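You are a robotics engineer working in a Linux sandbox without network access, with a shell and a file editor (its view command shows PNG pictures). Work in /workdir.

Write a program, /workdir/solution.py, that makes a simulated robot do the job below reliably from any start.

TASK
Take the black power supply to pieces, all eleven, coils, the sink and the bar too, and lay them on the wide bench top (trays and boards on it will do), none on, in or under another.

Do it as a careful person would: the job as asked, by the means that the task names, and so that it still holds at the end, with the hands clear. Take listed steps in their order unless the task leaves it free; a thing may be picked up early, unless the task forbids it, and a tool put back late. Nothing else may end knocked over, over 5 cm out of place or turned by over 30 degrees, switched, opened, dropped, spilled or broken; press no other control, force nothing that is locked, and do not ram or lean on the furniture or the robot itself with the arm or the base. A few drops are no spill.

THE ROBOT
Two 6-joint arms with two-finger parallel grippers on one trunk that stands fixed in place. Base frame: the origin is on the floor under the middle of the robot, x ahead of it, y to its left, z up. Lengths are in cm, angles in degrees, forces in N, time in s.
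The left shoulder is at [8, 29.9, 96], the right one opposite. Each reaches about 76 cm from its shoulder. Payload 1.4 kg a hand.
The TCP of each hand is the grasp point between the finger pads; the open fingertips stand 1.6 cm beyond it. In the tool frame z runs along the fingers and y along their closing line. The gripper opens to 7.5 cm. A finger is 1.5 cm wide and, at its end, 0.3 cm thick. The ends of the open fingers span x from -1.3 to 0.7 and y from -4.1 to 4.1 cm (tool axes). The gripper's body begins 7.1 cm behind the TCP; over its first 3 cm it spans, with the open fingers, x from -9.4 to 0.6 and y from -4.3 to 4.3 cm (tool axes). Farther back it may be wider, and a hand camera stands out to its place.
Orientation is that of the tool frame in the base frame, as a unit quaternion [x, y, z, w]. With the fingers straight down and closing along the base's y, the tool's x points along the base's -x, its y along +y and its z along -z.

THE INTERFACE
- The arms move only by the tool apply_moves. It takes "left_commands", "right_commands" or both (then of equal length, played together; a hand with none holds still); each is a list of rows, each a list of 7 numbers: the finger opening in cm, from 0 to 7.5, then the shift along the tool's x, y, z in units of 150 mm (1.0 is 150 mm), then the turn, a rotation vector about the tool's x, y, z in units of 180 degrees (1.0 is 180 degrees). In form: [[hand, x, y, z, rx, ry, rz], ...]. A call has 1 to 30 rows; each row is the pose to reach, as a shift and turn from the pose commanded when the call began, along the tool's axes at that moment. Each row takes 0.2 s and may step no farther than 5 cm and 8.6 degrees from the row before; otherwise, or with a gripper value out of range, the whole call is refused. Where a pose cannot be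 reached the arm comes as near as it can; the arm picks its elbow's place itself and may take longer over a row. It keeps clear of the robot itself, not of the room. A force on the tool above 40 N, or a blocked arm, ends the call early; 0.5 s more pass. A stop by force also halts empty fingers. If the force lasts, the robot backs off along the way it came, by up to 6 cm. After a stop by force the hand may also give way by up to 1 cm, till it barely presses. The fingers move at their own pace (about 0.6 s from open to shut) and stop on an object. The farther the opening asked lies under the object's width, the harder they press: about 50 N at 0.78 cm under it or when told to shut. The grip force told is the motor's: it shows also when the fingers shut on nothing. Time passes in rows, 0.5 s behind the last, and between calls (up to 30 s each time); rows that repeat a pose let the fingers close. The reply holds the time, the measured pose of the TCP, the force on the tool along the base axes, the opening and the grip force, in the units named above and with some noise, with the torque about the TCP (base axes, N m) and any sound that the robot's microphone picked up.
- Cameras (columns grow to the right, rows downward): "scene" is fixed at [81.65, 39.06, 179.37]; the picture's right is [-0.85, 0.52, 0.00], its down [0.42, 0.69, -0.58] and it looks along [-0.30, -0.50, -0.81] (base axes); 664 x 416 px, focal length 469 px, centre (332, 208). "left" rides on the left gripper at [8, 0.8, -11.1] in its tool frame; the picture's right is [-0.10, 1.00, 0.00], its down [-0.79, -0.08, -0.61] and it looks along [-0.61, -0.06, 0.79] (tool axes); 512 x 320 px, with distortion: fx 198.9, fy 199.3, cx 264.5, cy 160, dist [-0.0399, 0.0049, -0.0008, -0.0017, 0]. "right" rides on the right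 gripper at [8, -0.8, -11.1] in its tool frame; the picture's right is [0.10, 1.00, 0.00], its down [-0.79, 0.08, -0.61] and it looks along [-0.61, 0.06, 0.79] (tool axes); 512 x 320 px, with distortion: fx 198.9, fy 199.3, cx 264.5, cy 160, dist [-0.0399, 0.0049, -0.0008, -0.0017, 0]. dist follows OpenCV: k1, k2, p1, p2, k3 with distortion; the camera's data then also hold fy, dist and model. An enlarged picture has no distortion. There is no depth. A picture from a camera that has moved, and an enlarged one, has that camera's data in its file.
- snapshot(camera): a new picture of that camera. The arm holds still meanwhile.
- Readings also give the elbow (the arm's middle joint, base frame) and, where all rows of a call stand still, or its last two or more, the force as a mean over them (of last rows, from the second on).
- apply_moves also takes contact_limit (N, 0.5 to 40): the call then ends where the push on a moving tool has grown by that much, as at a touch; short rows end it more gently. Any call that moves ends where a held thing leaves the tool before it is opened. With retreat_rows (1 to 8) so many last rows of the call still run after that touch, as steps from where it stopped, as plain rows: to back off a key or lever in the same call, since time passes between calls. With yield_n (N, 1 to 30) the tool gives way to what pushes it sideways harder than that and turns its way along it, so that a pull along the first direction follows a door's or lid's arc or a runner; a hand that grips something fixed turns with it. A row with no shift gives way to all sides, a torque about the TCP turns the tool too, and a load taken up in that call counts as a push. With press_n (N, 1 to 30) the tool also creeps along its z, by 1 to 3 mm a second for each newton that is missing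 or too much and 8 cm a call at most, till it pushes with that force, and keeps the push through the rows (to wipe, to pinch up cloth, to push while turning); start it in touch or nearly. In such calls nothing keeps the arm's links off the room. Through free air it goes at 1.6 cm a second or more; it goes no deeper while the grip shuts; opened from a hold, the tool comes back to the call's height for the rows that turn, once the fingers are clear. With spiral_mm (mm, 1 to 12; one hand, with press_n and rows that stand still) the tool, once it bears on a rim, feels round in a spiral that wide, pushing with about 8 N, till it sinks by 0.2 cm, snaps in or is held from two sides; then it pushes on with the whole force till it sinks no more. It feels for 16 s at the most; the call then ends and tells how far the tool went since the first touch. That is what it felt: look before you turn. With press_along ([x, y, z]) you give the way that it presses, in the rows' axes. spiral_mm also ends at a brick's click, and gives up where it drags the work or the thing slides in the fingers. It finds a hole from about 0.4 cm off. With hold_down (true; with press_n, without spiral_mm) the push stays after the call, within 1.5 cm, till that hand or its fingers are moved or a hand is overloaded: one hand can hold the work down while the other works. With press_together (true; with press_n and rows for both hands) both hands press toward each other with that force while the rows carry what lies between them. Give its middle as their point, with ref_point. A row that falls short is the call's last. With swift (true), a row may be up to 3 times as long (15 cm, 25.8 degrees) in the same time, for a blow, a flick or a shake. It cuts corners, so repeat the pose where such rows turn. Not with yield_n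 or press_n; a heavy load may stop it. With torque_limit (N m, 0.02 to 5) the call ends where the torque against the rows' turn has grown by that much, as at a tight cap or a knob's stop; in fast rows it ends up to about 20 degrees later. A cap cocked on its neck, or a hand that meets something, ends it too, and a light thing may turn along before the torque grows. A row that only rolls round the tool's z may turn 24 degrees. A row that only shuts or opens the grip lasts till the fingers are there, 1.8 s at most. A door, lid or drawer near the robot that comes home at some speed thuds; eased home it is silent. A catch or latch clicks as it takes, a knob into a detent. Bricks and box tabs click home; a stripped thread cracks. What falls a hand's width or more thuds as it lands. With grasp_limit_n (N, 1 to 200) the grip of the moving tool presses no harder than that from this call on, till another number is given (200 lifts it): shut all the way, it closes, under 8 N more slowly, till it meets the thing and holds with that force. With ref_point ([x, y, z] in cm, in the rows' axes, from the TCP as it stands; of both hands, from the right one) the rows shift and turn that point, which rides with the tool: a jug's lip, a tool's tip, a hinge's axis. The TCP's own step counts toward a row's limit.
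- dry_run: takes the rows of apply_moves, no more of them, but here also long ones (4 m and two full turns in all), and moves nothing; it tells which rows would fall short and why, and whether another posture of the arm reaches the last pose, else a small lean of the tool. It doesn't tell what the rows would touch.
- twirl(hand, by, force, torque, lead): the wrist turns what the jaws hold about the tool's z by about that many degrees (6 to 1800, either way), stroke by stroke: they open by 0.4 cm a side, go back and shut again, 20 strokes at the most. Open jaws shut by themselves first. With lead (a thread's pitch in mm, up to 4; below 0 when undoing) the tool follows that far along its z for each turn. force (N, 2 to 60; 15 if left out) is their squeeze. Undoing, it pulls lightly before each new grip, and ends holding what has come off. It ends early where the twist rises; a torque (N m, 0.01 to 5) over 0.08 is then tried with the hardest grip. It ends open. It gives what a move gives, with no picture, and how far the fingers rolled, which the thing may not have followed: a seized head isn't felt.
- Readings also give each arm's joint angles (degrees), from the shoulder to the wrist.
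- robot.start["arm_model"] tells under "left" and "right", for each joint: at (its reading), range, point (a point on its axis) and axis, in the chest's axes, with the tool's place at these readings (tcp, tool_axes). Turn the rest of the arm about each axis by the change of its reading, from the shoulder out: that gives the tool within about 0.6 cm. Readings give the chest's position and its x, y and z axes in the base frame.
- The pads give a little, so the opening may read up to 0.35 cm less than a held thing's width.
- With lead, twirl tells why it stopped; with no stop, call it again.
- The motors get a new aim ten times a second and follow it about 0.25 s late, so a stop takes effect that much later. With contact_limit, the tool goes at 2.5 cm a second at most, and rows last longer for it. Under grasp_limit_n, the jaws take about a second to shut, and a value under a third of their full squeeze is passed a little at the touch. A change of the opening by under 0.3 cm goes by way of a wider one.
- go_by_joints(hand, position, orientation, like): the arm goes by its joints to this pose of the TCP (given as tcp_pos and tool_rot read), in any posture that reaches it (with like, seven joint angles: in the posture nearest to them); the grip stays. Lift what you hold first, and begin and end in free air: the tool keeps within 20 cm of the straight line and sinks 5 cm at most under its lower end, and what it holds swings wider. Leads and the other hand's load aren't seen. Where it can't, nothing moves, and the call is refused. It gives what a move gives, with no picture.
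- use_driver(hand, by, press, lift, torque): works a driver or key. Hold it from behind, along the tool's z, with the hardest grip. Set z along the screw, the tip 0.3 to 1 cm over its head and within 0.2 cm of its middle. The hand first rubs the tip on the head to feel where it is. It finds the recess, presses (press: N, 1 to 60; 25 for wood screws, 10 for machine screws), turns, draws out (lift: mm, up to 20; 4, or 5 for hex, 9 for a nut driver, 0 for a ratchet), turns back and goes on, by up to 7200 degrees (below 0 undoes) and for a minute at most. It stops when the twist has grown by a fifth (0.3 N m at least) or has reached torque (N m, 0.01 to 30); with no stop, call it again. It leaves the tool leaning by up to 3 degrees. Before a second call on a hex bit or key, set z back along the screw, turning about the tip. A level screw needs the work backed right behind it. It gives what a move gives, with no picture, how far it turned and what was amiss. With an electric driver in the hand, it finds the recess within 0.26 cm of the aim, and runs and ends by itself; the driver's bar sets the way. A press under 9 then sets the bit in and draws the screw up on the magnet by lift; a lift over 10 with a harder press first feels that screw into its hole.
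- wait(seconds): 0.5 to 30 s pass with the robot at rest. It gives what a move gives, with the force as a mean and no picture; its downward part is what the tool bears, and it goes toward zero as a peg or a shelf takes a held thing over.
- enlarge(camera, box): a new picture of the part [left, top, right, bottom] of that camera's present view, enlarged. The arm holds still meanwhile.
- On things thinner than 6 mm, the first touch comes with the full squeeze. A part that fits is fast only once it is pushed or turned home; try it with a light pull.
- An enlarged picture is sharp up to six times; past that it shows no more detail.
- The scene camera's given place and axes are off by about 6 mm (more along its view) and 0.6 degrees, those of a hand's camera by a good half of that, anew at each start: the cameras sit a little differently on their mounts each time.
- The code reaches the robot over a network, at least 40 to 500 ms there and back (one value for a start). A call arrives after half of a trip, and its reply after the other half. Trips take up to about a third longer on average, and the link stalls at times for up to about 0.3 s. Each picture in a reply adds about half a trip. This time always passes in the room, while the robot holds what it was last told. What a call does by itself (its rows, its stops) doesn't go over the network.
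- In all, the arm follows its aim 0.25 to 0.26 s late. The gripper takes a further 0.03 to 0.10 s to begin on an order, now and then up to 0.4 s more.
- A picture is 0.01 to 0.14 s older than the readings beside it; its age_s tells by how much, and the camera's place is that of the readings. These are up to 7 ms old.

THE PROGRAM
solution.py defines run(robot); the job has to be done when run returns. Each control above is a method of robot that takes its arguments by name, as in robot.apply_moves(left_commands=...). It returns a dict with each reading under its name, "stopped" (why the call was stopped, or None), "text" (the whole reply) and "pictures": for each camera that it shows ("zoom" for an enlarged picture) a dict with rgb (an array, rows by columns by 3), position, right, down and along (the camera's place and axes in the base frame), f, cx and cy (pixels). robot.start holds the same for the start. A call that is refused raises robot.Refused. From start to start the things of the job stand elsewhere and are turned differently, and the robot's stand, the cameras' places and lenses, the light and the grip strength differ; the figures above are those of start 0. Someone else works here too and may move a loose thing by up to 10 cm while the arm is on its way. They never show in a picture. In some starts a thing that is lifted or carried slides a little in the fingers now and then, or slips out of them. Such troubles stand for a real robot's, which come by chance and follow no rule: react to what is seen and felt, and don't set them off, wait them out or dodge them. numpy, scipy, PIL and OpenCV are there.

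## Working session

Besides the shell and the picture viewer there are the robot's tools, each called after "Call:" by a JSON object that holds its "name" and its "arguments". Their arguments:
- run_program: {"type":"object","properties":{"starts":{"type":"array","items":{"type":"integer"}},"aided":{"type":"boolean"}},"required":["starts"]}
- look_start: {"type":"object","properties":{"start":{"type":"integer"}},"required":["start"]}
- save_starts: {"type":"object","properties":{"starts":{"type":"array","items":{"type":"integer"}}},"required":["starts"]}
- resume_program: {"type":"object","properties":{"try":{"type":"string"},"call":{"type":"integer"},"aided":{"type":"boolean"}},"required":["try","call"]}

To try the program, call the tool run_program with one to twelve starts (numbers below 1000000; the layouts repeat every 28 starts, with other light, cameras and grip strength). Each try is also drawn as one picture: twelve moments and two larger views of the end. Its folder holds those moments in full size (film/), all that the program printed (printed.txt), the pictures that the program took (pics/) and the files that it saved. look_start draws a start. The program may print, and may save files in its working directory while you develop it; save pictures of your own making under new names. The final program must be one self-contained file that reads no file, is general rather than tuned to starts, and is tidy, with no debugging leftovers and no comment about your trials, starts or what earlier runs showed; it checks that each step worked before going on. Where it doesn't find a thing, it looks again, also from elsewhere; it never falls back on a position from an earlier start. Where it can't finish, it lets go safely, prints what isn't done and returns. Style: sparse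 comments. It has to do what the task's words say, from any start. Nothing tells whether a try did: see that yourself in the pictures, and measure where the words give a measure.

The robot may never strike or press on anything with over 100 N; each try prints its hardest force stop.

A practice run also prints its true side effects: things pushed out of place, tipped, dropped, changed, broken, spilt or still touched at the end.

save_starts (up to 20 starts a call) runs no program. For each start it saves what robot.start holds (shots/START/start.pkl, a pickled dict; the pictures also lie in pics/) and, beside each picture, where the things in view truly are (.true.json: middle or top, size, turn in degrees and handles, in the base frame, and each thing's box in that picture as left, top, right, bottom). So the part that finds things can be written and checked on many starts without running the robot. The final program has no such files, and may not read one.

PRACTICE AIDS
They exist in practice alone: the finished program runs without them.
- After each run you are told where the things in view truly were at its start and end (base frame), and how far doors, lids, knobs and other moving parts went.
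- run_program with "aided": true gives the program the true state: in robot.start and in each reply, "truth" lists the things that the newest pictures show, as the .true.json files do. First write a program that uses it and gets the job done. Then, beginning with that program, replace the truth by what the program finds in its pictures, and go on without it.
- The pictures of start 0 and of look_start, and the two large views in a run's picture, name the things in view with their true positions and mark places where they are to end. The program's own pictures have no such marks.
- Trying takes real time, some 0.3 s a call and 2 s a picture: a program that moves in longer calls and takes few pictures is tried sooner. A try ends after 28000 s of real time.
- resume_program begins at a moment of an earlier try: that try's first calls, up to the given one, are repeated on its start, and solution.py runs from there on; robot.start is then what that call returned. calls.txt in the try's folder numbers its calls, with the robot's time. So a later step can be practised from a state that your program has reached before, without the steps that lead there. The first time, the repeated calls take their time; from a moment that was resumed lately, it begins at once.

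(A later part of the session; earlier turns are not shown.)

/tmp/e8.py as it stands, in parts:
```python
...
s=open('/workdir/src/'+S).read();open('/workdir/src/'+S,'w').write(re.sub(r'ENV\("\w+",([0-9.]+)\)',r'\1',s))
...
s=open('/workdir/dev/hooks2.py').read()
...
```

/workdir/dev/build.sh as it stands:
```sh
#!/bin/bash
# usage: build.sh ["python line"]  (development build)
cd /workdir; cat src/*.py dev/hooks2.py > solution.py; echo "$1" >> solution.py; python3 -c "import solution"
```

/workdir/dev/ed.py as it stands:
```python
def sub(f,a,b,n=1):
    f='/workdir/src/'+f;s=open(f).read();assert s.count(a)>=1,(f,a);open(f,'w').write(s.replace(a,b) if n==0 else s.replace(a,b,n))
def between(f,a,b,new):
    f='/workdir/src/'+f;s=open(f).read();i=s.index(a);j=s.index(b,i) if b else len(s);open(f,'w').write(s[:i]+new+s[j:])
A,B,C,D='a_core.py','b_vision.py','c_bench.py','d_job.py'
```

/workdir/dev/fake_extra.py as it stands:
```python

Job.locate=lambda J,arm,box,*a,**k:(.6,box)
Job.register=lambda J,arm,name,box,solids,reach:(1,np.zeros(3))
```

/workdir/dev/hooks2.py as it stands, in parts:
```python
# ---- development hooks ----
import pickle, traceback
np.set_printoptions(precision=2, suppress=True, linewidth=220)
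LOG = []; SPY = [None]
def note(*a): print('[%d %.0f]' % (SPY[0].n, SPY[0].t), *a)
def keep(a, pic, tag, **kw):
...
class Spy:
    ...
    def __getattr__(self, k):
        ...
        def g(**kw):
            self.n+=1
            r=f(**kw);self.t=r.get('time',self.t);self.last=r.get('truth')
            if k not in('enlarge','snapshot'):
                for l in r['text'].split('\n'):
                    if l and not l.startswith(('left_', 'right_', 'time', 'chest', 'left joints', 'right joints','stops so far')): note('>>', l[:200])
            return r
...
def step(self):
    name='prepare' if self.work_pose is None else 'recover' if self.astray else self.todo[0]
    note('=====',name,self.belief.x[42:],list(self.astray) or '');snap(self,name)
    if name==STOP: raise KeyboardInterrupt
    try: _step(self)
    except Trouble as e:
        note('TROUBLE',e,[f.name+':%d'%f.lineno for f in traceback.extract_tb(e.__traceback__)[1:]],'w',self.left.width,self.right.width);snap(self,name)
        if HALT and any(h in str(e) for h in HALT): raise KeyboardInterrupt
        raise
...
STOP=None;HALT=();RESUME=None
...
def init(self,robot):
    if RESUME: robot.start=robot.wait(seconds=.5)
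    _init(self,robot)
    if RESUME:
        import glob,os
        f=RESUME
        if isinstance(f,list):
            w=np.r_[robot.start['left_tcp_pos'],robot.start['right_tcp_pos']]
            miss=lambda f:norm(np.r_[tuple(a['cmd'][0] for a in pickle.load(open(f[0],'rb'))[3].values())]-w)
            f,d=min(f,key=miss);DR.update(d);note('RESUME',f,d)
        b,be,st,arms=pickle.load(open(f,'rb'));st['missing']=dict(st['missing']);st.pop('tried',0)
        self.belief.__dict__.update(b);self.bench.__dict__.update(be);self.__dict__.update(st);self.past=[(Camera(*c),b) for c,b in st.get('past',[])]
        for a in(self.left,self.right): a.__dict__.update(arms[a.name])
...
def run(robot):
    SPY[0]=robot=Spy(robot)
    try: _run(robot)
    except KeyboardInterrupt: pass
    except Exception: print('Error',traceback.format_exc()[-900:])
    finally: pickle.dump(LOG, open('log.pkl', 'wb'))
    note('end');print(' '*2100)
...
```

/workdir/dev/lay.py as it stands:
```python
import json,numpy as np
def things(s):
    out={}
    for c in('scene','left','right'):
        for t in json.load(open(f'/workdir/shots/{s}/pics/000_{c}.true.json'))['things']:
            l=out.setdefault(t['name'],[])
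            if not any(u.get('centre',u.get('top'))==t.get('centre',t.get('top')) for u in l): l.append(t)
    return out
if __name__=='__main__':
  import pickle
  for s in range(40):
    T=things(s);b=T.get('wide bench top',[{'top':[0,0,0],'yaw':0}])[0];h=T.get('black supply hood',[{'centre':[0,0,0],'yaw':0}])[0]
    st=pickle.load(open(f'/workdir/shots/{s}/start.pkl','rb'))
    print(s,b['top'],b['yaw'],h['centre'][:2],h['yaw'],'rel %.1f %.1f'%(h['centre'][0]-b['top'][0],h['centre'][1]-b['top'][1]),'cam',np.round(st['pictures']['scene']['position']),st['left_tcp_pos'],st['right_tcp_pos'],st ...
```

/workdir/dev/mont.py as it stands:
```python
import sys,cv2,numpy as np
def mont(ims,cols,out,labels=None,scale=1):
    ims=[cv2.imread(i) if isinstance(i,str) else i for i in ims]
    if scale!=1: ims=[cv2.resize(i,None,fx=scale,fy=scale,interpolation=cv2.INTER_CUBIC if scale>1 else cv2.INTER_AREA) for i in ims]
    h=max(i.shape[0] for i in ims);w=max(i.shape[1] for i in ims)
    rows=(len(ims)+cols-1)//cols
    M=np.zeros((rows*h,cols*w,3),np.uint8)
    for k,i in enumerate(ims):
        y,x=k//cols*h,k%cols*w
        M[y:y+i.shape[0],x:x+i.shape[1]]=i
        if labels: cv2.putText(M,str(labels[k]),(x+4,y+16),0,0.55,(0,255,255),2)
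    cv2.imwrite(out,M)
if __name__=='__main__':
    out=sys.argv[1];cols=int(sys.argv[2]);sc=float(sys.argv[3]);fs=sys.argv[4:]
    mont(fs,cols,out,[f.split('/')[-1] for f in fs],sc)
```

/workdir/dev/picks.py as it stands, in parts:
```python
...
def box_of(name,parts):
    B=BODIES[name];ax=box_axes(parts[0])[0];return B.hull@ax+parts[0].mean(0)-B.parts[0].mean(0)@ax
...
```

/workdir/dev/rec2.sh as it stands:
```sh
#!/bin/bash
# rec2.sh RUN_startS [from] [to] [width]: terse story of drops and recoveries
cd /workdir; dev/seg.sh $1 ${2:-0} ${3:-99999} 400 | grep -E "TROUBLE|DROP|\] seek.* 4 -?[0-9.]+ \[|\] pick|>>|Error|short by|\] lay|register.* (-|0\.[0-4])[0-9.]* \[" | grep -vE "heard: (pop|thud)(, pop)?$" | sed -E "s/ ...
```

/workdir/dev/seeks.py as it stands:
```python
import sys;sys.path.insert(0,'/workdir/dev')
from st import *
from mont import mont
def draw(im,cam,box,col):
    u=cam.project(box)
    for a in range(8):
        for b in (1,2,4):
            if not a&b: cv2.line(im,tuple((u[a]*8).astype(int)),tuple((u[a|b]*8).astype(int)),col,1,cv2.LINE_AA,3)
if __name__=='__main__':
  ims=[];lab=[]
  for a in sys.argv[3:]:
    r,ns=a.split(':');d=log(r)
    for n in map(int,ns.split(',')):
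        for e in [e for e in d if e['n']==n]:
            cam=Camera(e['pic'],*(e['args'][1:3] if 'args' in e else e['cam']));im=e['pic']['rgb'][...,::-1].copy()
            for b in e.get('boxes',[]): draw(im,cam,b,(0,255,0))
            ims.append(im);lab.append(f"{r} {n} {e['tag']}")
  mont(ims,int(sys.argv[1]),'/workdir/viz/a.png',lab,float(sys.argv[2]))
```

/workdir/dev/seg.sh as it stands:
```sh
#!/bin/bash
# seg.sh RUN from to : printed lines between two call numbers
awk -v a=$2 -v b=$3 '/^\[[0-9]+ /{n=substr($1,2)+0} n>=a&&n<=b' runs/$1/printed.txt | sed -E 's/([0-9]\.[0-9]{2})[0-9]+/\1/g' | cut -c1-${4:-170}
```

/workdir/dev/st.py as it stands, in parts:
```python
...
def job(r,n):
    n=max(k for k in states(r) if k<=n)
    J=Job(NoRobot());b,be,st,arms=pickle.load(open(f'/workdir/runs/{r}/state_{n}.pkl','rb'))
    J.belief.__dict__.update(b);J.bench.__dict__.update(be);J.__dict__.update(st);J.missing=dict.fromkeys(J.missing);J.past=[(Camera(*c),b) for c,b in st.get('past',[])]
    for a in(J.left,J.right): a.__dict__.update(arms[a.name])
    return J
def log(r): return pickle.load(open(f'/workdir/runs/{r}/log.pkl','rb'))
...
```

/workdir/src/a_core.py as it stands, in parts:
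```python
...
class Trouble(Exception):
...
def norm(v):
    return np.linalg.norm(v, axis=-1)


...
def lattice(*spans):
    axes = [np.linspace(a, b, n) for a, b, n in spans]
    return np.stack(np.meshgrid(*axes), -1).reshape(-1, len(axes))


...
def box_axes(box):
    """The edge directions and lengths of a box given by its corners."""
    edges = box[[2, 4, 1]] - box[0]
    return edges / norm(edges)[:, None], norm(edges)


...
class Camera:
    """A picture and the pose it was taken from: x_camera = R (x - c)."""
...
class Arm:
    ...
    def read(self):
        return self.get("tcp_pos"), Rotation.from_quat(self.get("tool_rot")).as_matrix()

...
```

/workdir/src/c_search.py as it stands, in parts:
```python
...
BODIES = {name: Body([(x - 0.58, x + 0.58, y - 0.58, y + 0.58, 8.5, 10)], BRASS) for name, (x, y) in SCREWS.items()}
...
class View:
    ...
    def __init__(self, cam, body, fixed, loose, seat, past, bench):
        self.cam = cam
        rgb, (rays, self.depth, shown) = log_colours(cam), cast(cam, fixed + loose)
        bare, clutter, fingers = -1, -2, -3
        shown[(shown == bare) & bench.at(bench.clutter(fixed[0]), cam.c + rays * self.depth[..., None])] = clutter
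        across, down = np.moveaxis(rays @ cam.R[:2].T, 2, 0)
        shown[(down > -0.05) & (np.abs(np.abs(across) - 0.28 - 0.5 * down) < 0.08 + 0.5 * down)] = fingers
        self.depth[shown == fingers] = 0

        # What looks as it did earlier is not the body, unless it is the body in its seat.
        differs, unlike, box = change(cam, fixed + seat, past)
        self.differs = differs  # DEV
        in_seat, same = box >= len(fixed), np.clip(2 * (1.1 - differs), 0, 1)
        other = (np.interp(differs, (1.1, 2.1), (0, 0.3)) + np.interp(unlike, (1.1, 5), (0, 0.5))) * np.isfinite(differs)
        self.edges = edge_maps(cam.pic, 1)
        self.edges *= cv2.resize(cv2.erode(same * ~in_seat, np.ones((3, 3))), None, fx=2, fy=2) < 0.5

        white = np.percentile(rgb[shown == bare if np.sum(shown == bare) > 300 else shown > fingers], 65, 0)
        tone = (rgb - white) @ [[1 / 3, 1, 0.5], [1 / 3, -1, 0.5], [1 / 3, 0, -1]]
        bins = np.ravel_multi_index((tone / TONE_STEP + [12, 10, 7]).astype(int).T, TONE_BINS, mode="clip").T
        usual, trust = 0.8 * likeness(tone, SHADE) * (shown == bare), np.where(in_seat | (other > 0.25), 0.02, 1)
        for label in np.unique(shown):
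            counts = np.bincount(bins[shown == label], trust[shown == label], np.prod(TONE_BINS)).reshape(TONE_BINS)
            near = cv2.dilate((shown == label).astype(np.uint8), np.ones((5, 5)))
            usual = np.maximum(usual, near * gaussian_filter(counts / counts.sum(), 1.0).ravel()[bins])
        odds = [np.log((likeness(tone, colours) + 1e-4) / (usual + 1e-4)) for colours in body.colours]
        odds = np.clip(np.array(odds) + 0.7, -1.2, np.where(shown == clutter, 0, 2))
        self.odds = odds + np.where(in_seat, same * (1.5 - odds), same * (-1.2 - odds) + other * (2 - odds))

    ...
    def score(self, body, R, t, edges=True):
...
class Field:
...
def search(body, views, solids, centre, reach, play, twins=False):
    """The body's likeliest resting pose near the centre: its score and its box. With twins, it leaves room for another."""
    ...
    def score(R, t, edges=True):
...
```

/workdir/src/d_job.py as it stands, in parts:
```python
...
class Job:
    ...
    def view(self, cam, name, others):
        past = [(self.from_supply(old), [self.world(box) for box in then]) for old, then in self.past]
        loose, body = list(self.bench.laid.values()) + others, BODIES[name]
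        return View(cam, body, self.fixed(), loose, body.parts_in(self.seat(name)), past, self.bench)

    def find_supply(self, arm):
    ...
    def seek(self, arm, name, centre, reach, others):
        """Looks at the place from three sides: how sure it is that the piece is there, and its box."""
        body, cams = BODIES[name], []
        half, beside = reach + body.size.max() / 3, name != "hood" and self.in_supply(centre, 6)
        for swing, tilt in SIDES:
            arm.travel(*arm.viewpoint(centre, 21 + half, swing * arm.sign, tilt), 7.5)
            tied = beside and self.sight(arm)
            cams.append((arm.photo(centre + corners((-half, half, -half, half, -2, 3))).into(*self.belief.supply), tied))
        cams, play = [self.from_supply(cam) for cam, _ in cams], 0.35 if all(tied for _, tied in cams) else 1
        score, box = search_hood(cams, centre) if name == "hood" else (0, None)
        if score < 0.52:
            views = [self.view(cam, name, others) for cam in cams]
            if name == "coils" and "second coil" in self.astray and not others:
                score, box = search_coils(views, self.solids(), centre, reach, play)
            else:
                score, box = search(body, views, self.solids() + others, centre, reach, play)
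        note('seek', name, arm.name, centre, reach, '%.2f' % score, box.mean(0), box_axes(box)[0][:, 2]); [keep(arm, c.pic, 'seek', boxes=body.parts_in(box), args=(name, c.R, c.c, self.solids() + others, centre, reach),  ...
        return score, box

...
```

```bash
cd /workdir && cat dev/fits.py; cat > dev/regs.py <<'EOF'
import sys;sys.path.insert(0,'/workdir/dev')
from picks import *
# regs.py RUNPREFIX... : register scores again, and the same box moved onto bare bench
res={}
for r in sorted(sum((glob.glob(f'/workdir/runs/{p}*') for p in sys.argv[1:]),[])):
    r=r.split('/')[-1];d=log(r);txt=open(f'/workdir/runs/{r}/printed.txt').read()
    for n,name,sc in re.findall(r'\[(\d+) \d+\] register ([a-z ]+?) (-?\d\S+)',txt):
        n=int(n);e=[e for e in d if e['n']==n and e['tag']=='register'][0];J=job(r,n);J.belief.x=e['x'];J.bench.laid.pop(name,None);J.astray[name]=0
        if name=='coils': J.bench.laid.pop('second coil',None)
        box=box_of(name,e['boxes']);v=J.view(Camera(e['pic'],*e['cam']),name,[])
        sh=np.vstack([np.zeros(3),lattice((-7,7,15),(-7,7,15),(0,0,1))]);s=v.score(BODIES[name],np.tile(box_axes(box)[0].T,(len(sh),1,1)),box.mean(0)+sh)
        far=norm(sh)>BODIES[name].size.max()*.8
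        res.setdefault(name,[]).append((s[0],s[far].max() if far.any() else 0))
for k,v in res.items(): v=np.array(v);print(k.ljust(12),v[:,0],'elsewhere',v[:,1])
EOF
export OMP_NUM_THREADS=1; python3 dev/regs.py 026
python3 - <<'EOF'
import sys;sys.path.insert(0,'dev')
from ed import *
sub('c_search.py',"        white = np.percentile(","        rgb = cv2.morphologyEx(rgb, cv2.MORPH_OPEN, np.ones((3, 3)))\n        white = np.percentile(")
EOF
dev/build.sh ""; python3 dev/regs.py 026
```

```text
import sys,time,os;sys.path.insert(0,'/workdir/dev')
from seeks import *
from multiprocessing import Pool
KEY={'coils':'coil','second coil':'coil','board':'circuit','far screw':'brass','near screw':'brass','bar':'core'}
def cases(prefixes,inside=True):
    out=[]
    for p in prefixes:
      for dd in sorted(glob.glob(f'/workdir/runs/{p}*')):
        r=os.path.basename(dd);d=log(r);seen=set()
        for n in sorted({e['n'] for e in d if e['tag']=='seek'}):
            es=[e for e in d if e['n']==n and e['tag']=='seek'];name,_,_,solids,centre,reach=es[0]['args']
            if name=='hood': continue
            ch=[t for e in d[::-1] if e['n']<=n for t in things_of(e) if 'chassis' in t['name']][0];off=np.r_[es[0]['x'][42:44]-ch['centre'][:2],0]
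            T={tuple(t['centre']):t for e in d if n-9<=e['n']<=n for t in things_of(e) if KEY.get(name,name) in t['name'] and ('core' not in t['name'] or (max(t['size'])<4.5)==(name=='bar'))}
            T=[t for t in T.values() if norm((np.array(t['centre'])+off-centre)[:2])<reach]
            if not T: continue
            ins=min(norm(np.array(t['centre'][:2])-ch['centre'][:2]) for t in T)<10
            k=(name,reach,tuple(tuple(np.round(t['centre'])) for t in T))
            if not job(r,n-1).missing and ins==inside and sum(q==k for q in [o[4] for o in out if o[0]==r])<1: out.append((r,n,T,off,k))
    return out
def one(c):
    r,n,T,off,_=c;J=job(r,n-1);d=log(r);es=[e for e in d if e['n']==n and e['tag']=='seek'];J.belief.x=es[0]['x']
    name,_,_,solids,centre,reach=es[0]['args'];others=solids[len(J.solids())-5*('play' not in es[0] and 'board' in J.seated):]
    cams=[Camera(e['pic'],*e['args'][1:3]) for e in es];play=es[0].get('play',1)
    si=[e for e in d if n-9<e['n']<n and e['tag']=='sight']
    if 'play' not in es[0] and len(si)==3:
        play=.35
        cams=[J.from_supply(c.into(rz(e['x'][44]),np.r_[e['x'][42:44],76])) for c,e in zip(cams,si[1:]+es[:1])]
    if play<1: play=float(os.environ.get('PLAY',play))
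    f='/tmp/views/%s_%d.pkl'%(r,n)
    if os.path.exists(f): vs=pickle.load(open(f,'rb'))
    else:
        vs=[J.view(c,name,others) for c in cams];pickle.dump(vs,open(f,'wb'))
    a=(vs,J.solids()+others,centre,reach,play);s,box=search_coils(*a) if name=='coils' and 'second coil' in J.astray and not others else search(BODIES[name],*a)
    t=min(T,key=lambda t:norm(t['centre']+off-box.mean(0)));e=box.mean(0)-t['centre']-off
    z=np.degrees(np.arccos(np.abs(box_axes(box)[0][:,2])));tt=min(t['tilt'],180-t['tilt'])
    te=min(abs(z[k]-tt) for k in {'fan':[0,2],'sink':[1,2],'coils':[1,2],'second coil':[1,2]}.get(name,[2]))
    ims=[]
    for v in vs:
        im=v.cam.pic['rgb'][...,::-1].copy()
        for b in BODIES[name].parts_in(box): draw(im,v.cam,b,(0,255,0))
        u=v.cam.project(box.mean(0)).astype(int);h=int(v.cam.f*(2+BODIES[name].size.max()*.6)/norm(v.cam.c-box.mean(0)))
        ims.append(cv2.resize(cv2.copyMakeBorder(im,400,400,400,400,0)[u[1]+400-h:u[1]+400+h,u[0]+400-h:u[0]+400+h],(200,200)))
    return '%s:%d %s s%.1f e%.1f t%d/%d'%(r[2:].replace('_start','_'),n,name[:4],s,norm(e),te,tt),s,norm(e),te,np.hstack(ims)
if __name__=='__main__':
    cv2.setNumThreads(1);a=sys.argv[1:];fl=[x for x in a if x[0]=='-'];key='/tmp/views/c_'+'_'.join(x for x in a if x[0]!='-' or x=='-o');C=pickle.load(open(key,'rb')) if os.path.exists(key) else cases([x for x in a if x[0]!='-'],'-o' not in fl);pickle.dump(C,open(key,'wb'))
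    C=[c for c in C if (c[0],c[1]) not in(('025_start14',1260),('025_start14',1329))]
    if '-4' in fl: C=[c for c in C if c[4][1]==4]
    with Pool(2) as p: res=p.map(one,C)
    print(' | '.join(r[0] for r in res if '-q' not in fl or r[2]>.8 or r[3]>12 or r[1]<.5))
    s,e,t=np.array([r[1:4] for r in res]).T;print('n',len(s),'score %.2f err %.2f tilt %.1f bad %d'%(s.mean(),np.minimum(e,2).mean(),np.minimum(t,30).mean(),((e>.8)|(t>12)).sum()))
    bad=[r for r in res if '-a' in fl or r[2]>.8 or r[3]>12][:18]
    if bad: mont([r[4] for r in bad],3,'/workdir/viz/a.png',[r[0] for r in bad],1)
far screw    [1.37 1.47 1.16 1.7  1.64] elsewhere [-0.19 -0.19 -0.16 -0.23 -0.22]
near screw   [1.19 1.47 0.59 1.25 1.33 1.22] elsewhere [-0.17 -0.19  0.15 -0.18 -0.2  -0.19]
hood         [0.24 0.26 0.35 0.3  0.14 0.34] elsewhere [0. 0. 0. 0. 0. 0.]
fan          [1.37 1.87 1.74 1.68 1.46 1.79] elsewhere [-0.2  -0.14 -0.19 -0.27 -0.36  0.19]
bar          [1.7  1.62 1.17 1.78 0.08 1.08] elsewhere [-0.32 -0.27 -0.34 -0.3  -0.44 -0.29]
sink         [0.58 0.83 1.09 0.72 1.23 1.  ] elsewhere [-0.16  0.15  0.2  -0.13 -0.05 -0.12]
second coil  [1.   1.33 1.81 1.01 0.88 1.73] elsewhere [-0.12 -0.16  0.01 -0.2  -0.38 -0.16]
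coils        [1.11 1.7  1.35 1.13 1.12 1.23] elsewhere [ 0.53 -0.26 -0.22  0.09  0.48 -0.2 ]
core         [0.97 0.99 0.6  0.84 1.05 0.95] elsewhere [-0.23 -0.3  -0.45 -0.12 -0.22 -0.14]
board        [2.46 2.26 2.37 2.49 2.29 2.13] elsewhere [0. 0. 0. 0. 0. 0.]
far screw    [1.37 1.48 1.17 1.68 1.65] elsewhere [-0.19 -0.2  -0.16 -0.23 -0.22]
near screw   [1.16 1.41 0.58 1.22 1.32 1.21] elsewhere [-0.17 -0.19  0.15 -0.18 -0.2  -0.19]
hood         [0.24 0.26 0.35 0.3  0.14 0.35] elsewhere [0. 0. 0. 0. 0. 0.]
fan          [1.38 1.9  1.75 1.66 1.48 1.8 ] elsewhere [-0.19 -0.14 -0.18 -0.27 -0.35  0.19]
bar          [2.24 1.7  1.85 1.92 1.05 2.2 ] elsewhere [-0.32 -0.27 -0.34 -0.3  -0.44 -0.29]
sink         [0.72 0.89 1.13 0.76 1.29 1.07] elsewhere [-0.13  0.19  0.18 -0.13 -0.06 -0.12]
second coil  [1.   1.22 1.79 1.01 0.87 1.72] elsewhere [-0.12 -0.16  0.01 -0.2  -0.38 -0.16]
coils        [1.11 1.69 1.35 1.07 1.1  1.18] elsewhere [ 0.55 -0.29 -0.22  0.13  0.49 -0.2 ]
core         [0.98 0.85 0.61 0.71 1.05 0.95] elsewhere [-0.23 -0.21 -0.43 -0.12 -0.2  -0.14]
board        [2.39 2.13 2.34 2.31 2.22 2.14] elsewhere [0. 0. 0. 0. 0. 0.]
```

```bash
cd /workdir && export OMP_NUM_THREADS=1; time python3 dev/fits.py 024 025 -4 -q; mkdir -p /tmp/views_old && mv /tmp/views/*.pkl /tmp/views_old/; time python3 dev/fits.py 024 025 -4 -q
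```

```text
pair 1.90 1.31
pair 2.06 1.76
pair 1.21 1.23
4_18:480 boar s2.4 e0.8 t0/8 | 5_1:495 coil s1.8 e1.8 t0/90 | 5_14:410 sink s0.9 e1.7 t15/73 | 5_9:496 coil s1.2 e2.6 t9/86 | 5_9:514 seco s1.2 e1.8 t33/90
n 25 score 1.41 err 0.50 tilt 4.7 bad 5
pair 1.90 1.28
pair 2.16 1.81
pair 1.20 1.17
5_1:513 seco s2.2 e0.5 t12/76 | 5_14:410 sink s0.7 e1.7 t15/73 | 5_9:496 coil s1.2 e2.3 t20/86 | 5_9:514 seco s1.1 e1.7 t27/90
n 25 score 1.40 err 0.40 tilt 4.9 bad 4
real	1m44.398s
user	3m9.236s
sys	0m7.112s

real	3m20.115s
user	6m24.144s
sys	0m5.025s
```

```bash
cd /workdir && for r in 025_start22 025_start14 025_start9 024_start22 024_start14; do echo $r; grep -E "DROP|=====" runs/$r/printed.txt | head -32 | sed -E 's/^\[([0-9]+) [0-9]+\] (=====)? ?/\1 /; s/\[ *[0-9][^]]*\]//; s/ +/ /g' | tr '\n' '|'; echo; done
```

```text
025_start22
0 prepare |16 far screw |100 near screw |156 hood |190 fan |223 DROP fan |230 recover ['fan']|253 recover ['fan']|275 recover ['fan']|297 recover ['fan']|319 recover ['fan']|341 recover ['fan']|360 bar |392 DROP bar |400 recover ['bar']|435 recover ['bar']|454 bar |493 sink |509 DROP sink |517 recover ['sink']|536 sink |574 coils |591 DROP coils |598 recover ['coils', 'second coil']|655 recover ['coils']|694 core |729 DROP core |736 recover ['core']|822 recover ['core']|856 recover ['core']|899 recover ['core']|939 recover ['core']|
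025_start14
0 prepare |16 far screw |105 near screw |157 hood |190 fan |223 DROP fan |231 recover ['fan']|269 bar |305 DROP bar |313 recover ['bar']|351 sink |384 DROP sink |391 recover ['sink']|414 recover ['sink']|436 recover ['sink']|458 recover ['sink']|480 recover ['sink']|502 recover ['sink']|521 coils |553 DROP coils |561 recover ['coils', 'second coil']|649 recover ['coils']|668 coils |705 core |734 core |792 core |850 core |907 core |955 DROP core |962 recover ['core']|1000 recover ['core']|1019 board |
025_start9
0 prepare |20 far screw |105 near screw |159 hood |193 fan |224 DROP fan |232 recover ['fan']|271 bar |303 DROP bar |311 recover ['bar']|330 bar |367 sink |384 DROP sink |392 recover ['sink']|411 sink |449 coils |466 DROP coils |477 recover ['coils', 'second coil']|526 recover ['coils', 'second coil']|583 recover ['coils']|605 recover ['coils']|627 recover ['coils']|649 recover ['coils']|671 recover ['coils']|690 core |712 core |734 core |756 core |778 core |800 core |836 core |858 core |
024_start22
0 prepare |16 far screw |98 recover ['far screw']|112 near screw |168 hood |202 fan |240 bar |258 DROP bar |266 recover ['bar']|289 recover ['bar']|327 sink |364 recover ['sink']|387 recover ['sink']|409 recover ['sink']|431 recover ['sink']|453 recover ['sink']|475 recover ['sink']|497 recover ['sink']|531 recover ['sink']|
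024_start14
0 prepare |16 far screw |102 near screw |152 recover ['near screw']|166 hood |199 fan |230 DROP fan |238 recover ['fan']|252 bar |289 sink |306 DROP sink |313 recover ['sink']|354 coils |390 second coil |409 core |427 DROP core |435 recover ['core']|466 recover ['core']|548 board |593 board |
```

```bash
cd /workdir && sed -i "s/    if name==STOP: raise KeyboardInterrupt/    if name==STOP or STOP=='main' and name!='recover' and SPY[0].n>1 and not DR: raise KeyboardInterrupt/" dev/hooks2.py && cat > dev/res.sh <<'EOF'
#!/bin/bash
# res.sh "extra" RUN:n[:drops] ... : build for several resumes
cd /workdir; x="$1"; shift; L=""
for a in "$@"; do IFS=: read r n d <<< "$a"; L="$L('/workdir/runs/$r/state_$n.pkl',{$d}),"; done
dev/build.sh "HALT=('put off',);STOP='main';RESUME=[$L];$x"
EOF
chmod +x dev/res.sh; dev/res.sh "" 025_start22:230 025_start14:391 025_start9:477 025_start9:583 024_start22:364 024_start14:435
```

```text
(no output)
```

Call:
{"name": "resume_program", "arguments": {"try": "025_start22", "call": 230, "aided": true}}

```text
start 22: the program ran to its end; ended at 515 s after 63 calls; force stops 0; side effects: none; picture: runs/027_start22/film.png
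truly, at the start (base frame, cm): wide bench top top [65.0, -12.0, 76.0], turned -90.0 degrees; black supply chassis middle [52.6, 10.7, 80.1], turned -100.0 degrees; dusty supply fan middle [47.7, 14.6, 80.2], turned -100.0 degrees; black supply hood middle [52.6, 10.7, 81.4], turned -100.0 degrees; brass hood screw middle [59.6, 14.5, 84.9], turned -100.0 degrees
truly, at the end (base frame, cm): wide bench top top [65.0, -12.0, 76.0], turned -90.0 degrees; black supply chassis middle [49.8, 11.8, 80.1], turned -96.0 degrees; supply circuit board middle [51.8, 11.6, 78.7], turned -96.0 degrees; comb heat sink middle [51.4, 7.4, 79.4], turned -96.0 degrees; dusty supply fan middle [61.9, 43.6, 80.0], turned -86.0 degrees; leaved steel core middle [45.8, 7.9, 78.8], turned -96.0 degrees; taped choke coil middle [45.9, 9.2, 79.3], turned -96.0 degrees; taped choke coil middle [45.7, 6.7, 79.3], turned -96.0 degrees; leaved steel bar middle [45.8, 7.9, 81.9], turned -96.0 degrees; black supply hood middle [58.1, -36.3, 81.1], turned 111.0 degrees; brass hood screw middle [60.8, 48.1, 76.7], turned -71.0 degrees; brass hood screw middle [54.7, 49.2, 77.1], turned 123.0 degrees
truly, parts that move: scrap scale tare button slides from 0 (shut) to 2 (open) mm: -0 at the start, -0 to -0 on the way, -0 at the end; supply fan wheel turns from 0 (shut) to 360 (open) degrees: 0 at the start, 0 to 0 on the way, 0 at the end; supply rocker switch turns from -11 (shut) to 11 (open) degrees: -11 at the start, -11 to -11 on the way, -11 at the end
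 -0.23  0.54] up [0.52 0.15 0.84] 2.3 5.0
[46 459] sight l score 0.49 share 0.58 surprise 15.6 [0.31 0.2  0.12]
[55 471] free [0. 0. 0.] 1.7101063251958095 [ 0.7  0.7 -1.6] 2.41
[56 474] lay fan [57.   45.   83.45] turn [ 54.34 -91.76 -89.56]
[58 506] down [0.38 0.06 0.66] [ 0.6  0.2 -0.7] 2.38
[62 511] register fan 0.75 [-0.6   0.75  0.  ]
[63 514] ===== bar [ 48.67  12.29 -96.1 ] 
[63 514] end
```

Call:
{"name": "resume_program", "arguments": {"try": "025_start14", "call": 391, "aided": true}}

```text
start 14: the program ran to its end; ended at 3001 s after 680 calls; force stops 0; side effects: none; picture: runs/028_start14/film.png
truly, at the start (base frame, cm): wide bench top top [55.0, -7.0, 76.0], turned -90.0 degrees; black supply chassis middle [46.4, -1.6, 80.1], turned -89.0 degrees; dusty supply fan middle [40.8, 1.3, 80.2], turned -89.0 degrees; black supply hood middle [46.4, -1.6, 81.4], turned -89.0 degrees; brass hood screw middle [52.5, 3.5, 84.9], turned -89.0 degrees; brass hood screw middle [40.2, -6.7, 84.9], turned -89.0 degrees; choke core middle [65.6, -29.7, 77.8], turned -125.0 degrees; copper coil middle [65.2, -31.0, 77.8], turned -125.0 degrees
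truly, at the end (base frame, cm): wide bench top top [55.0, -7.0, 76.0], turned -90.0 degrees; black supply chassis middle [59.8, 45.7, 80.1], turned -30.0 degrees; supply circuit board middle [60.8, 47.5, 78.7], turned -30.0 degrees; dusty supply fan middle [18.5, 5.4, 5.8], turned -69.0 degrees; leaved steel bar middle [57.4, 44.6, 77.9], turned 57.0 degrees; black supply hood middle [47.0, -55.6, 81.1], turned -87.0 degrees; brass hood screw middle [50.7, 46.3, 77.1], turned 46.0 degrees; brass hood screw middle [46.7, 48.5, 77.1], turned 33.0 degrees; thumb screw middle [69.2, 10.0, 84.9], turned -90.0 degrees; board screw middle [70.8, 10.2, 76.6], turned -90.0 degrees; supply hood middle [75.0, 5.0, 80.4], turned -90.0 degrees; dead supply board middle [74.5, 5.0, 79.2], turned -90.0 degrees; dust brush middle [65.7, 28.3, 76.8], turned -98.0 degrees; dead power supply middle [74.5, 5.0, 80.1], turned -90.0 degrees; sponge middle [74.0, 17.0, 77.6]; pliers middle [70.4, -17.8, 76.8], turned -15.0 degrees
truly, parts that move: scrap scale tare button slides from 0 (shut) to 2 (open) mm: -0 at the start, -0 to -0 on the way, -0 at the end; supply fan wheel turns from 0 (shut) to 360 (open) degrees: 0 at the start, 0 to 0 on the way, 0 at the end; supply rocker switch turns from -11 (shut) to 11 (open) degrees: -11 at the start, -11 to -11 on the way, -11 at the end
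 [-1.   -0.02 -0.02]
[673 2990] sight l score 0.06 share 0.03 surprise 275.3 [ 3.55 -0.89 -0.2 ]
[676 2995] sight l score 0.04 share 0.05 surprise 128.0 [ 2.49 -1.66 -0.04]
[679 2999] sight l score 0.04 share 0.03 surprise 21.1 [ 0.3   0.38 -0.58]
pair 0.47 0.43
[680 2999] seek coils left [49.54  4.77 83.03] 4 0.43 [50.5   4.48 83.53] [-1. -0.  0.]
[680 2999] TROUBLE put off coils
[680 2999] end
```

```bash
cd /workdir; head -3 runs/028_start14/printed.txt | cut -c1-200; sed -i 's/\\] pick|/\\] pick|\\] push|=====|/' dev/rec2.sh; dev/rec2.sh 027_start22; dev/rec2.sh 028_start14 0 420 130
```

```text
[1 792] RESUME /workdir/runs/025_start9/state_477.pkl {}
[1 792] ===== recover [  49.33    3.4  -102.92] ['coils', 'second coil']
[4 796] sight l score 0.03 share 0.03 surprise 35.4 [-4.35  3.67  0.04]
1 ===== recover [51.8 10.7 -98.4] [fan]|20 seek fan 1.7 [49.5 14.6 79.9] [0.5 -0.8 -0.2]|21 pick fan -9.8 pad [-0.4 -2.3 0.5] along [0.1 0.4 -0.8] close [-0.5 0.7 0.3] 2.3 6.4|28 short by [-0.4 -1.3 -0.3]|29 ! something is in the hands way w 6.4 0.0|33 ===== recover [51.9 10.7 -98.5] [fan]|43 seek fan 1.7 [45.9 15.8 79.5] [0.6 0.7 0.0]|44 pick fan -7.1 pad [1.7 3.2 1.5] along [-0.2 -0.6 -0.6] close [-0.8 -0.2 0.5] 2.3 5.0|56 lay fan |63 ===== bar [48.6 12.2 -96.1] |
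1 ===== recover [49.3 3.4 -102.9] [coils, second coil]|20 seek coils 0.6 [50.5 4.4 81.2] [-1. 0 0]|38 seek second coil 0.3 [50.4 5.1 83.4] [1. 0 0]|39 pick second coil 0.5 pad [0. 0. 0.4] along [0.4 0.1 -0.8] close [-0.2 0.9 0] 3.7 5.1|42 register second coil 0.3 [0. -0.1 0.]|50 ! the grip missed w 0.0 0.01|55 ===== recover [49.3 3.4 -102.9] [coils, second coil]|65 seek coils 0.6 [50.7 4.1 81.2] [1. 0.0 0]|83 seek coils 0.4 [50.7 4.8 83.4] [-1. 0.0 0.0]|92 seek second coil 0.2 [54.6 2.3 82.7] [0 0 -1.]|110 seek second coil 0.2 [48.2 3.6 80.4] [0.0 0 1.]|158 seek second coil 0.2 [49.2 4.0 81.1] [1. 0 0.0]|167 seek second coil 0.2 [48.7 3.4 80.5] [0 -1. 0.]|168 pick coils 0.9 pad [0. 0.0 0.4] along [0.2 0.1 -0.9] close [0.6 -0.7 0.0] 3.6 5.0|171 register coils -1.1 [0. 0. 0.]|179 ! the grip missed w 0.0 1.42|183 ===== recover [49.3 3.4 -102.9] [coils, second coil]|193 seek coils 0.5 [51.2 4.1 81.1] [-1. 0 0.0]|211 seek coils 0.6 [50.8 4.2 81.1] [1. 0. 0]|220 seek second coil 0.3 [49.8 5.3 83.3] [-1. 0 0.0]|238 seek second coil 0.3 [54.4 5.4 83.7] [0 0 1.]|286 seek second coil 0.1 [55.1 5.0 82.5] [0 -1. 0.0]|295 seek second coil 0.4 [49.7 4.3 83.3] [-1. 0.0 0]|296 pick second coil 0.9 pad [0 0 0.4] along [0.2 0 -0.9] close [0.2 0.9 0.0] 3.7 5.1|307 ! the grip missed w 0.0 1.42|311 ===== recover [49.3 3.4 -102.9] [coils, second coil]|321 seek coils 0.6 [50.8 4.4 81.1] [1. 0.0 0.0]|339 seek coils 0.6 [50.4 4.0 81.2] [1. 0 0]|348 seek second coil 0.3 [50.0 5.2 83.5] [-1. 0 0]|366 seek second coil 0.4 [49.9 5.4 83.5] [1. 0.0 0]|367 pick second coil 0.9 pad [0 0.3 0.0] along [0.0 -0.2 -0.9] close [1. 0.0 0.0] 3.7 5.1|370 register second coil 0.3 [0.1 0. 0.]|378 ! the grip missed w 0.0 1.42|382 ===== recover [49.3 3.4 -102.9] [coils, second coil]|392 seek coils 0.6 [50.5 4.1 81.1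] [1. 0 0]|410 seek coils 0.6 [50.8 4.3 81.2] [1. 0 0]|419 seek second coil 0.3 [54.7 1.7 81.7] [0 0.0 1.]|
```

View /workdir/runs/028_start14/film.png

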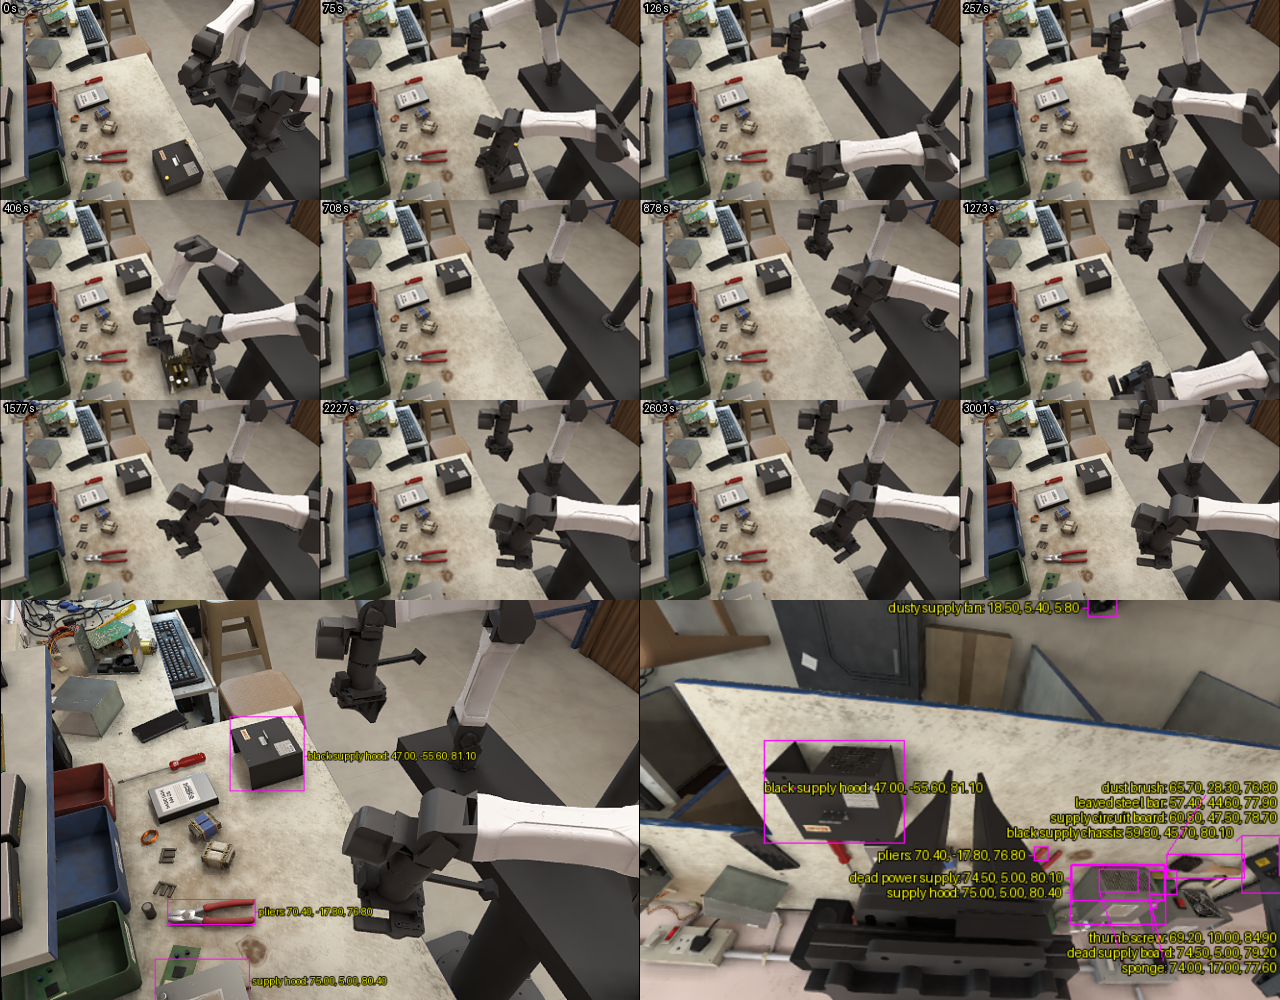

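```bash
cd /workdir && python3 - <<'EOF'
import glob,re
for f in sorted(glob.glob('runs/0[12]*_start*/printed.txt')):
    r=f.split('/')[1]
    if int(r[:3])<14 or int(r[:3])>26: continue
    step='';out=[];drop=-9;last=''
    for l in open(f):
        m=re.match(r'\[(\d+) (\d+)\] (.*)',l)
        if not m: continue
        n,t=int(m[1]),m[3]
        if t.startswith('====='): step=re.sub(r'\[ *-?\d.*?\]','',t[6:]).strip();laying=False
        if t.startswith('lay'): laying=True
        if t.startswith('DROP'): drop=n
        if 'left the tool' in t or ('TROUBLE it slipped' in t and n-drop>4 and 'left the tool' not in last): out.append(f"{step}@{n}{'L' if laying else ''}")
        last=t
    print(r[:3]+'_'+r[9:],*out,end=' | ')
EOF
```

```text
014_26 | 015_26 | 016_26 | 017_26 | 018_0 | 018_1 | 018_16 | 018_18 hood@194 | 018_19 | 018_21 | 018_22 | 018_24 | 018_25 | 018_4 | 018_8 | 018_9 near screw@180 | 019_0 | 019_1 | 019_13 | 019_18 | 019_21 fan@208L | 019_22 | 019_25 | 019_26 | 019_4 | 019_5 | 019_8 fan@223L | 019_9 | 020_21 fan@46L | 021_1 | 021_11 | 021_12 | 021_14 | 021_15 | 021_17 | 021_18 sink@281L | 021_2 | 021_20 | 021_22 | 021_26 | 021_6 | 022_1 | 022_12 | 022_18 | 022_22 sink@326 | 022_26 core@301L | 022_9 | 023_14 near screw@151L | 023_18 | 023_2 hood@181L | 023_22 | 023_5 | 023_9 | 024_14 near screw@147L | 024_18 | 024_2 | 024_22 far screw@93L sink@359 | 024_5 hood@165L recover  ['sink']@321L | 024_9 | 025_1 | 025_14 recover  ['core']@994 | 025_22 | 025_9 | 026_100 | 026_101 far screw@85L | 026_102 | 026_103 | 026_104 | 026_105 | 
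```

```bash
cd /workdir && python3 - <<'EOF'
import sys;sys.path.insert(0,'dev')
from ed import *
sub(D,"""        cams, play = [self.from_supply""","""        if beside and not any(tied for _, tied in cams):
            self.find_supply(arm)
            raise Trouble("the supply has moved")
        cams, play = [self.from_supply""")
s=open('dev/hooks2.py').read()
s=s.replace("            self.n+=1\n","            self.n+=1\n            if time.time()-T0>LIMIT: note('TROUBLE time');raise KeyboardInterrupt\n").replace("import pickle, traceback","import pickle, traceback, time\nT0=time.time();LIMIT=2400")
s=s.replace("print('[%d %.0f]' % (SPY[0].n, SPY[0].t), *a)","print('[%d %.0f]' % (SPY[0].n, SPY[0].t), *a, *(['wall %d'%(time.time()-T0)] if a[0] in('=====','end') else []))")
s=s.replace("""            w=np.r_[robot.start['left_tcp_pos'],robot.start['right_tcp_pos']]
            miss=lambda f:norm(np.r_[tuple(a['cmd'][0] for a in pickle.load(open(f[0],'rb'))[3].values())]-w)
""","""            import re
            miss=lambda f:abs(robot.start['time']-float(re.search(r'\\[%s (\\d+)\\] ====='%re.search(r'(\\d+).pkl',f[0])[1],open(os.path.dirname(f[0])+'/printed.txt').read())[1]))
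""").replace("    SPY[0]=robot=Spy(robot)","    global T0;T0=time.time();SPY[0]=robot=Spy(robot)")
open('dev/hooks2.py','w').write(s)
EOF
cat dev/drops.py; sed -n 1,60p dev/fake.py; ls shots | tr '\n' ' '; head -c 600 runs/026_start100/calls.txt; grep -c . runs/026_start100/calls.txt; ls runs/026_start100/pics | wc -l
```

```text
import sys;sys.path.insert(0,'/workdir/dev')
from lay import things
print('DROPS='+repr({tuple(things(s)['black supply hood'][0]['centre'][:2]):d for s,d in eval(sys.argv[1]).items()}))
import sys,time;sys.path.insert(0,'/workdir');sys.path.insert(0,'/workdir/dev')
import solution as S,numpy as np,cv2,pickle,io,contextlib
from solution import *
from lay import things
from mont import mont
from scipy.spatial.distance import cdist
CL=[(7.5,12.5,24,46,0,1.7),(13,28,4,20,0,8.5),(6.5,22,-13,-5,0,1.5),(8,13,-35,-20,0,4),(7,20,-60,-38,0,2.6),(8,30,50,67,0,2),(22,40,-60,20,0,10),(6,10,-2,2,0,.01)]
def bd(points,boxes):
    b=np.reshape(boxes,(-1,3,2));d=np.abs(points[...,None,:]-b.mean(2))-np.ptp(b,axis=2)/2
    return (norm(np.maximum(d,0))+np.minimum(d.max(-1),0)).min()
class Fake:
    class Refused(Exception): pass
    def __init__(s,n):
        T=things(n);st=pickle.load(open(f'/workdir/shots/{n}/start.pkl','rb'))
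        s.b=np.array({3:[50,-12],10:[50,-7]}.get(n) or T['wide bench top'][0]['top'][:2]);h=T['black supply hood'][0];s.sup=np.r_[h['centre'][:2],h['yaw']]
        s.P={a:[np.array(st[a+'_tcp_pos']),Rotation.from_quat(st[a+'_tool_rot']).as_matrix(),7.5] for a in('left','right')}
        s.t=0;s.obj={'left':0,'right':0};s.start=s.reply();s.worst={};s.job=None
    def reply(s):
        r=dict(time=s.t,text='',stopped=None)
        for a,(p,R,w) in s.P.items(): r.update({a+'_tcp_pos':p,a+'_tool_rot':Rotation.from_matrix(R).as_quat(),a+'_grip_width':w,a+'_ft_force':[0,0,0]})
        return r
    def low(s,k,v):
        if v<s.worst.get(k,(9e9,))[0]: s.worst[k]=(round(float(v),1),s.job.todo[0] if s.job.todo else 'end',S.SPY[0].n)
    def apply_moves(s,swift=False,contact_limit=None,**kw):
        (k,rows),=kw.items();a=k[:-9];p0,R0,_=s.P[a];p,R=p0,R0;m=3 if swift else 1;sg=1 if a=='left' else -1;J=s.job
        assert len(rows)<=30
        o='left' if a=='right' else 'right';op=s.P[o][0]+hand_points(s.P[o][2])@s.P[o][1].T
        for r in rows:
            q=p0+R0@r[1:4]*15;Q=R0@from_rv(np.array(r[4:])*180)
            assert norm(q-p)<=5*m and norm(to_rv(R.T@Q))<=8.6*m,(norm(q-p),norm(to_rv(R.T@Q)))
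            s.t+=max(.2,norm(q-p)/2.5 if contact_limit else 0);p,R=q,Q
            s.low('margin',inverse(p,R,sg)[1]);pts=p+hand_points(max(r[0],s.obj[a]))@R.T
            s.low('hands',cdist(pts,op).min())
            loc=(pts-np.r_[s.sup[:2],76])@rz(s.sup[2])
            if r[0]>0: s.low('supply',bd(loc,[SHELL] if J.closed and not s.obj[a] else CHASSIS[1:]) if not(J.todo and J.todo[0]=='hood' and len(J.bench.laid)>2) else 9)
            if s.obj[a] and getattr(J,a).load and hasattr(s,'load'):
                L=p+s.load@R.T;L=L[0]+lattice((0,1,7),(0,1,7),(0,1,2))@[L[2]-L[0],L[4]-L[0],L[1]-L[0]]
                if L[:,2].min()>77: s.low('load',min(clearance(L+0*UP,[c for c in J.known()[1:]+[corners(b)+np.r_[s.b,76] for b in CL]+[J.world(corners(SHELL))]])+0,9))
            s.low('clutter',bd(pts-np.r_[s.b,76],CL))
            for n,c in J.bench.laid.items():
                if J.todo and n!=J.todo[0] and not(J.todo[0]=='second coil' and 'coil' in n):
                    ax=np.array([c[2]-c[0],c[4]-c[0],c[1]-c[0]]);L=norm(ax);s.low('laid',bd((pts-c[0])@(ax/L[:,None]).T,[(0,L[0],0,L[1],0,L[2])]))
        if rows[0][0]>0: s.obj[a]=0
        s.P[a]=[p,R,max(rows[0][0],s.obj[a])];s.t+=.8
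        return s.reply()
    def enlarge(s,camera,box):
        A=getattr(s.job,camera);p,R,_=s.P[camera];ax=A.cam_axes@R.T;s.t+=.4
        pic=dict(position=p+R@A.cam_at,right=ax[0],down=ax[1],along=ax[2],f=199,cx=264.5,cy=160,rgb=np.full((320,512,3),120,np.uint8));c=Camera(pic)
        yy,xx=np.mgrid[:320,:512];h=c.hit(np.dstack([xx,yy]),76)-np.r_[s.b,76]
        pic['rgb'][(abs(h[...,0]-10)<32.5)&(abs(h[...,1])<70)&(c.ray(np.dstack([xx,yy]))[...,2]<0)]=220
        for pts in [corners(b)+np.r_[s.b,76] for b in CL]+[corners(SHELL)@rz(s.sup[2]).T+np.r_[s.sup[:2],76]]+list(s.job.bench.laid.values()):
            if ((pts-c.c)@c.R[2]).min()>2: cv2.fillConvexPoly(pic['rgb'],cv2.convexHull(c.project(pts).astype(np.int32)),(50,50,50))
        return dict(pictures=dict(zoom=pic))
F=[None]
def sight(J,arm,reach=4,turn=8): J.belief.x[42:]=F[0].sup;F[0].t+=.7;return True
Job.sight=sight;S.measure_tips=lambda a,p:a.tip_seen;S.snap=lambda *a:0;S.keep=lambda *a,**k:0
_c=Job.close_on
def close_on(J,arm,width,slack=.45): F[0].obj[arm.name]=width;_c(J,arm,width,slack)
Job.close_on=close_on
_l=Job.let_go
0 1 10 11 12 13 14 15 16 17 18 19 2 20 21 22 23 24 25 26 27 28 29 3 30 31 32 33 34 35 36 37 38 39 4 5 6 7 8 9 1 2.3 s apply_moves
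2 2.5 s enlarge
3 5.5 s apply_moves
4 5.7 s enlarge
5 8.3 s apply_moves
6 8.6 s enlarge
7 11.6 s apply_moves
8 11.8 s enlarge
9 13.8 s apply_moves
10 14.1 s enlarge
11 16.1 s apply_moves
12 16.3 s enlarge
13 18.9 s apply_moves
14 19.1 s enlarge
15 21.2 s apply_moves
16 21.4 s enlarge
17 23.3 s apply_moves
18 23.6 s enlarge
19 25.5 s apply_moves
20 25.7 s enlarge
21 26.8 s apply_moves
22 27.8 s apply_moves
23 29.8 s apply_moves
24 30.8 s apply_moves
25 31.7 s apply_moves
26 32.8 s apply_moves
27 39.5 s apply_moves
28 40.6 s apply_moves
29 42.2 s apply_moves
30 44.2 s apply_m366
140
```

```bash
cd /workdir && python3 - <<'EOF'
import sys;sys.path.insert(0,'dev')
from lay import things
for s in (0,28,1,29,16,17): print(s,things(s)['black supply hood'][0]['centre'])
EOF
sed -i 's/things(s)/things(s%28)/' dev/drops.py
dev/build.sh "HALT=('put off',);$(python3 dev/drops.py "{106:{'hood':6,'sink':5,'core':9},107:{'near screw':2,'fan':12,'coils':8},108:{'far screw':5,'sink':9,'board':8},109:{'hood':12,'bar':5,'sink':13}}")"; tail -1 solution.py
```

```text
0 [49.2, 18.3, 81.4]
28 [49.2, 18.3, 81.4]
1 [43.9, 5.4, 81.4]
29 [43.9, 5.4, 81.4]
16 [42.8, -2.7, 81.4]
17 [49.5, 3.4, 81.4]
HALT=('put off',);DROPS={(52.6, 10.7): {'hood': 6, 'sink': 5, 'core': 9}, (39.4, 6.5): {'near screw': 2, 'fan': 12, 'coils': 8}, (47.7, -1.2): {'far screw': 5, 'sink': 9, 'board': 8}, (54.0, 8.0): {'hood': 12, 'bar': 5, 'sink': 13}}
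```

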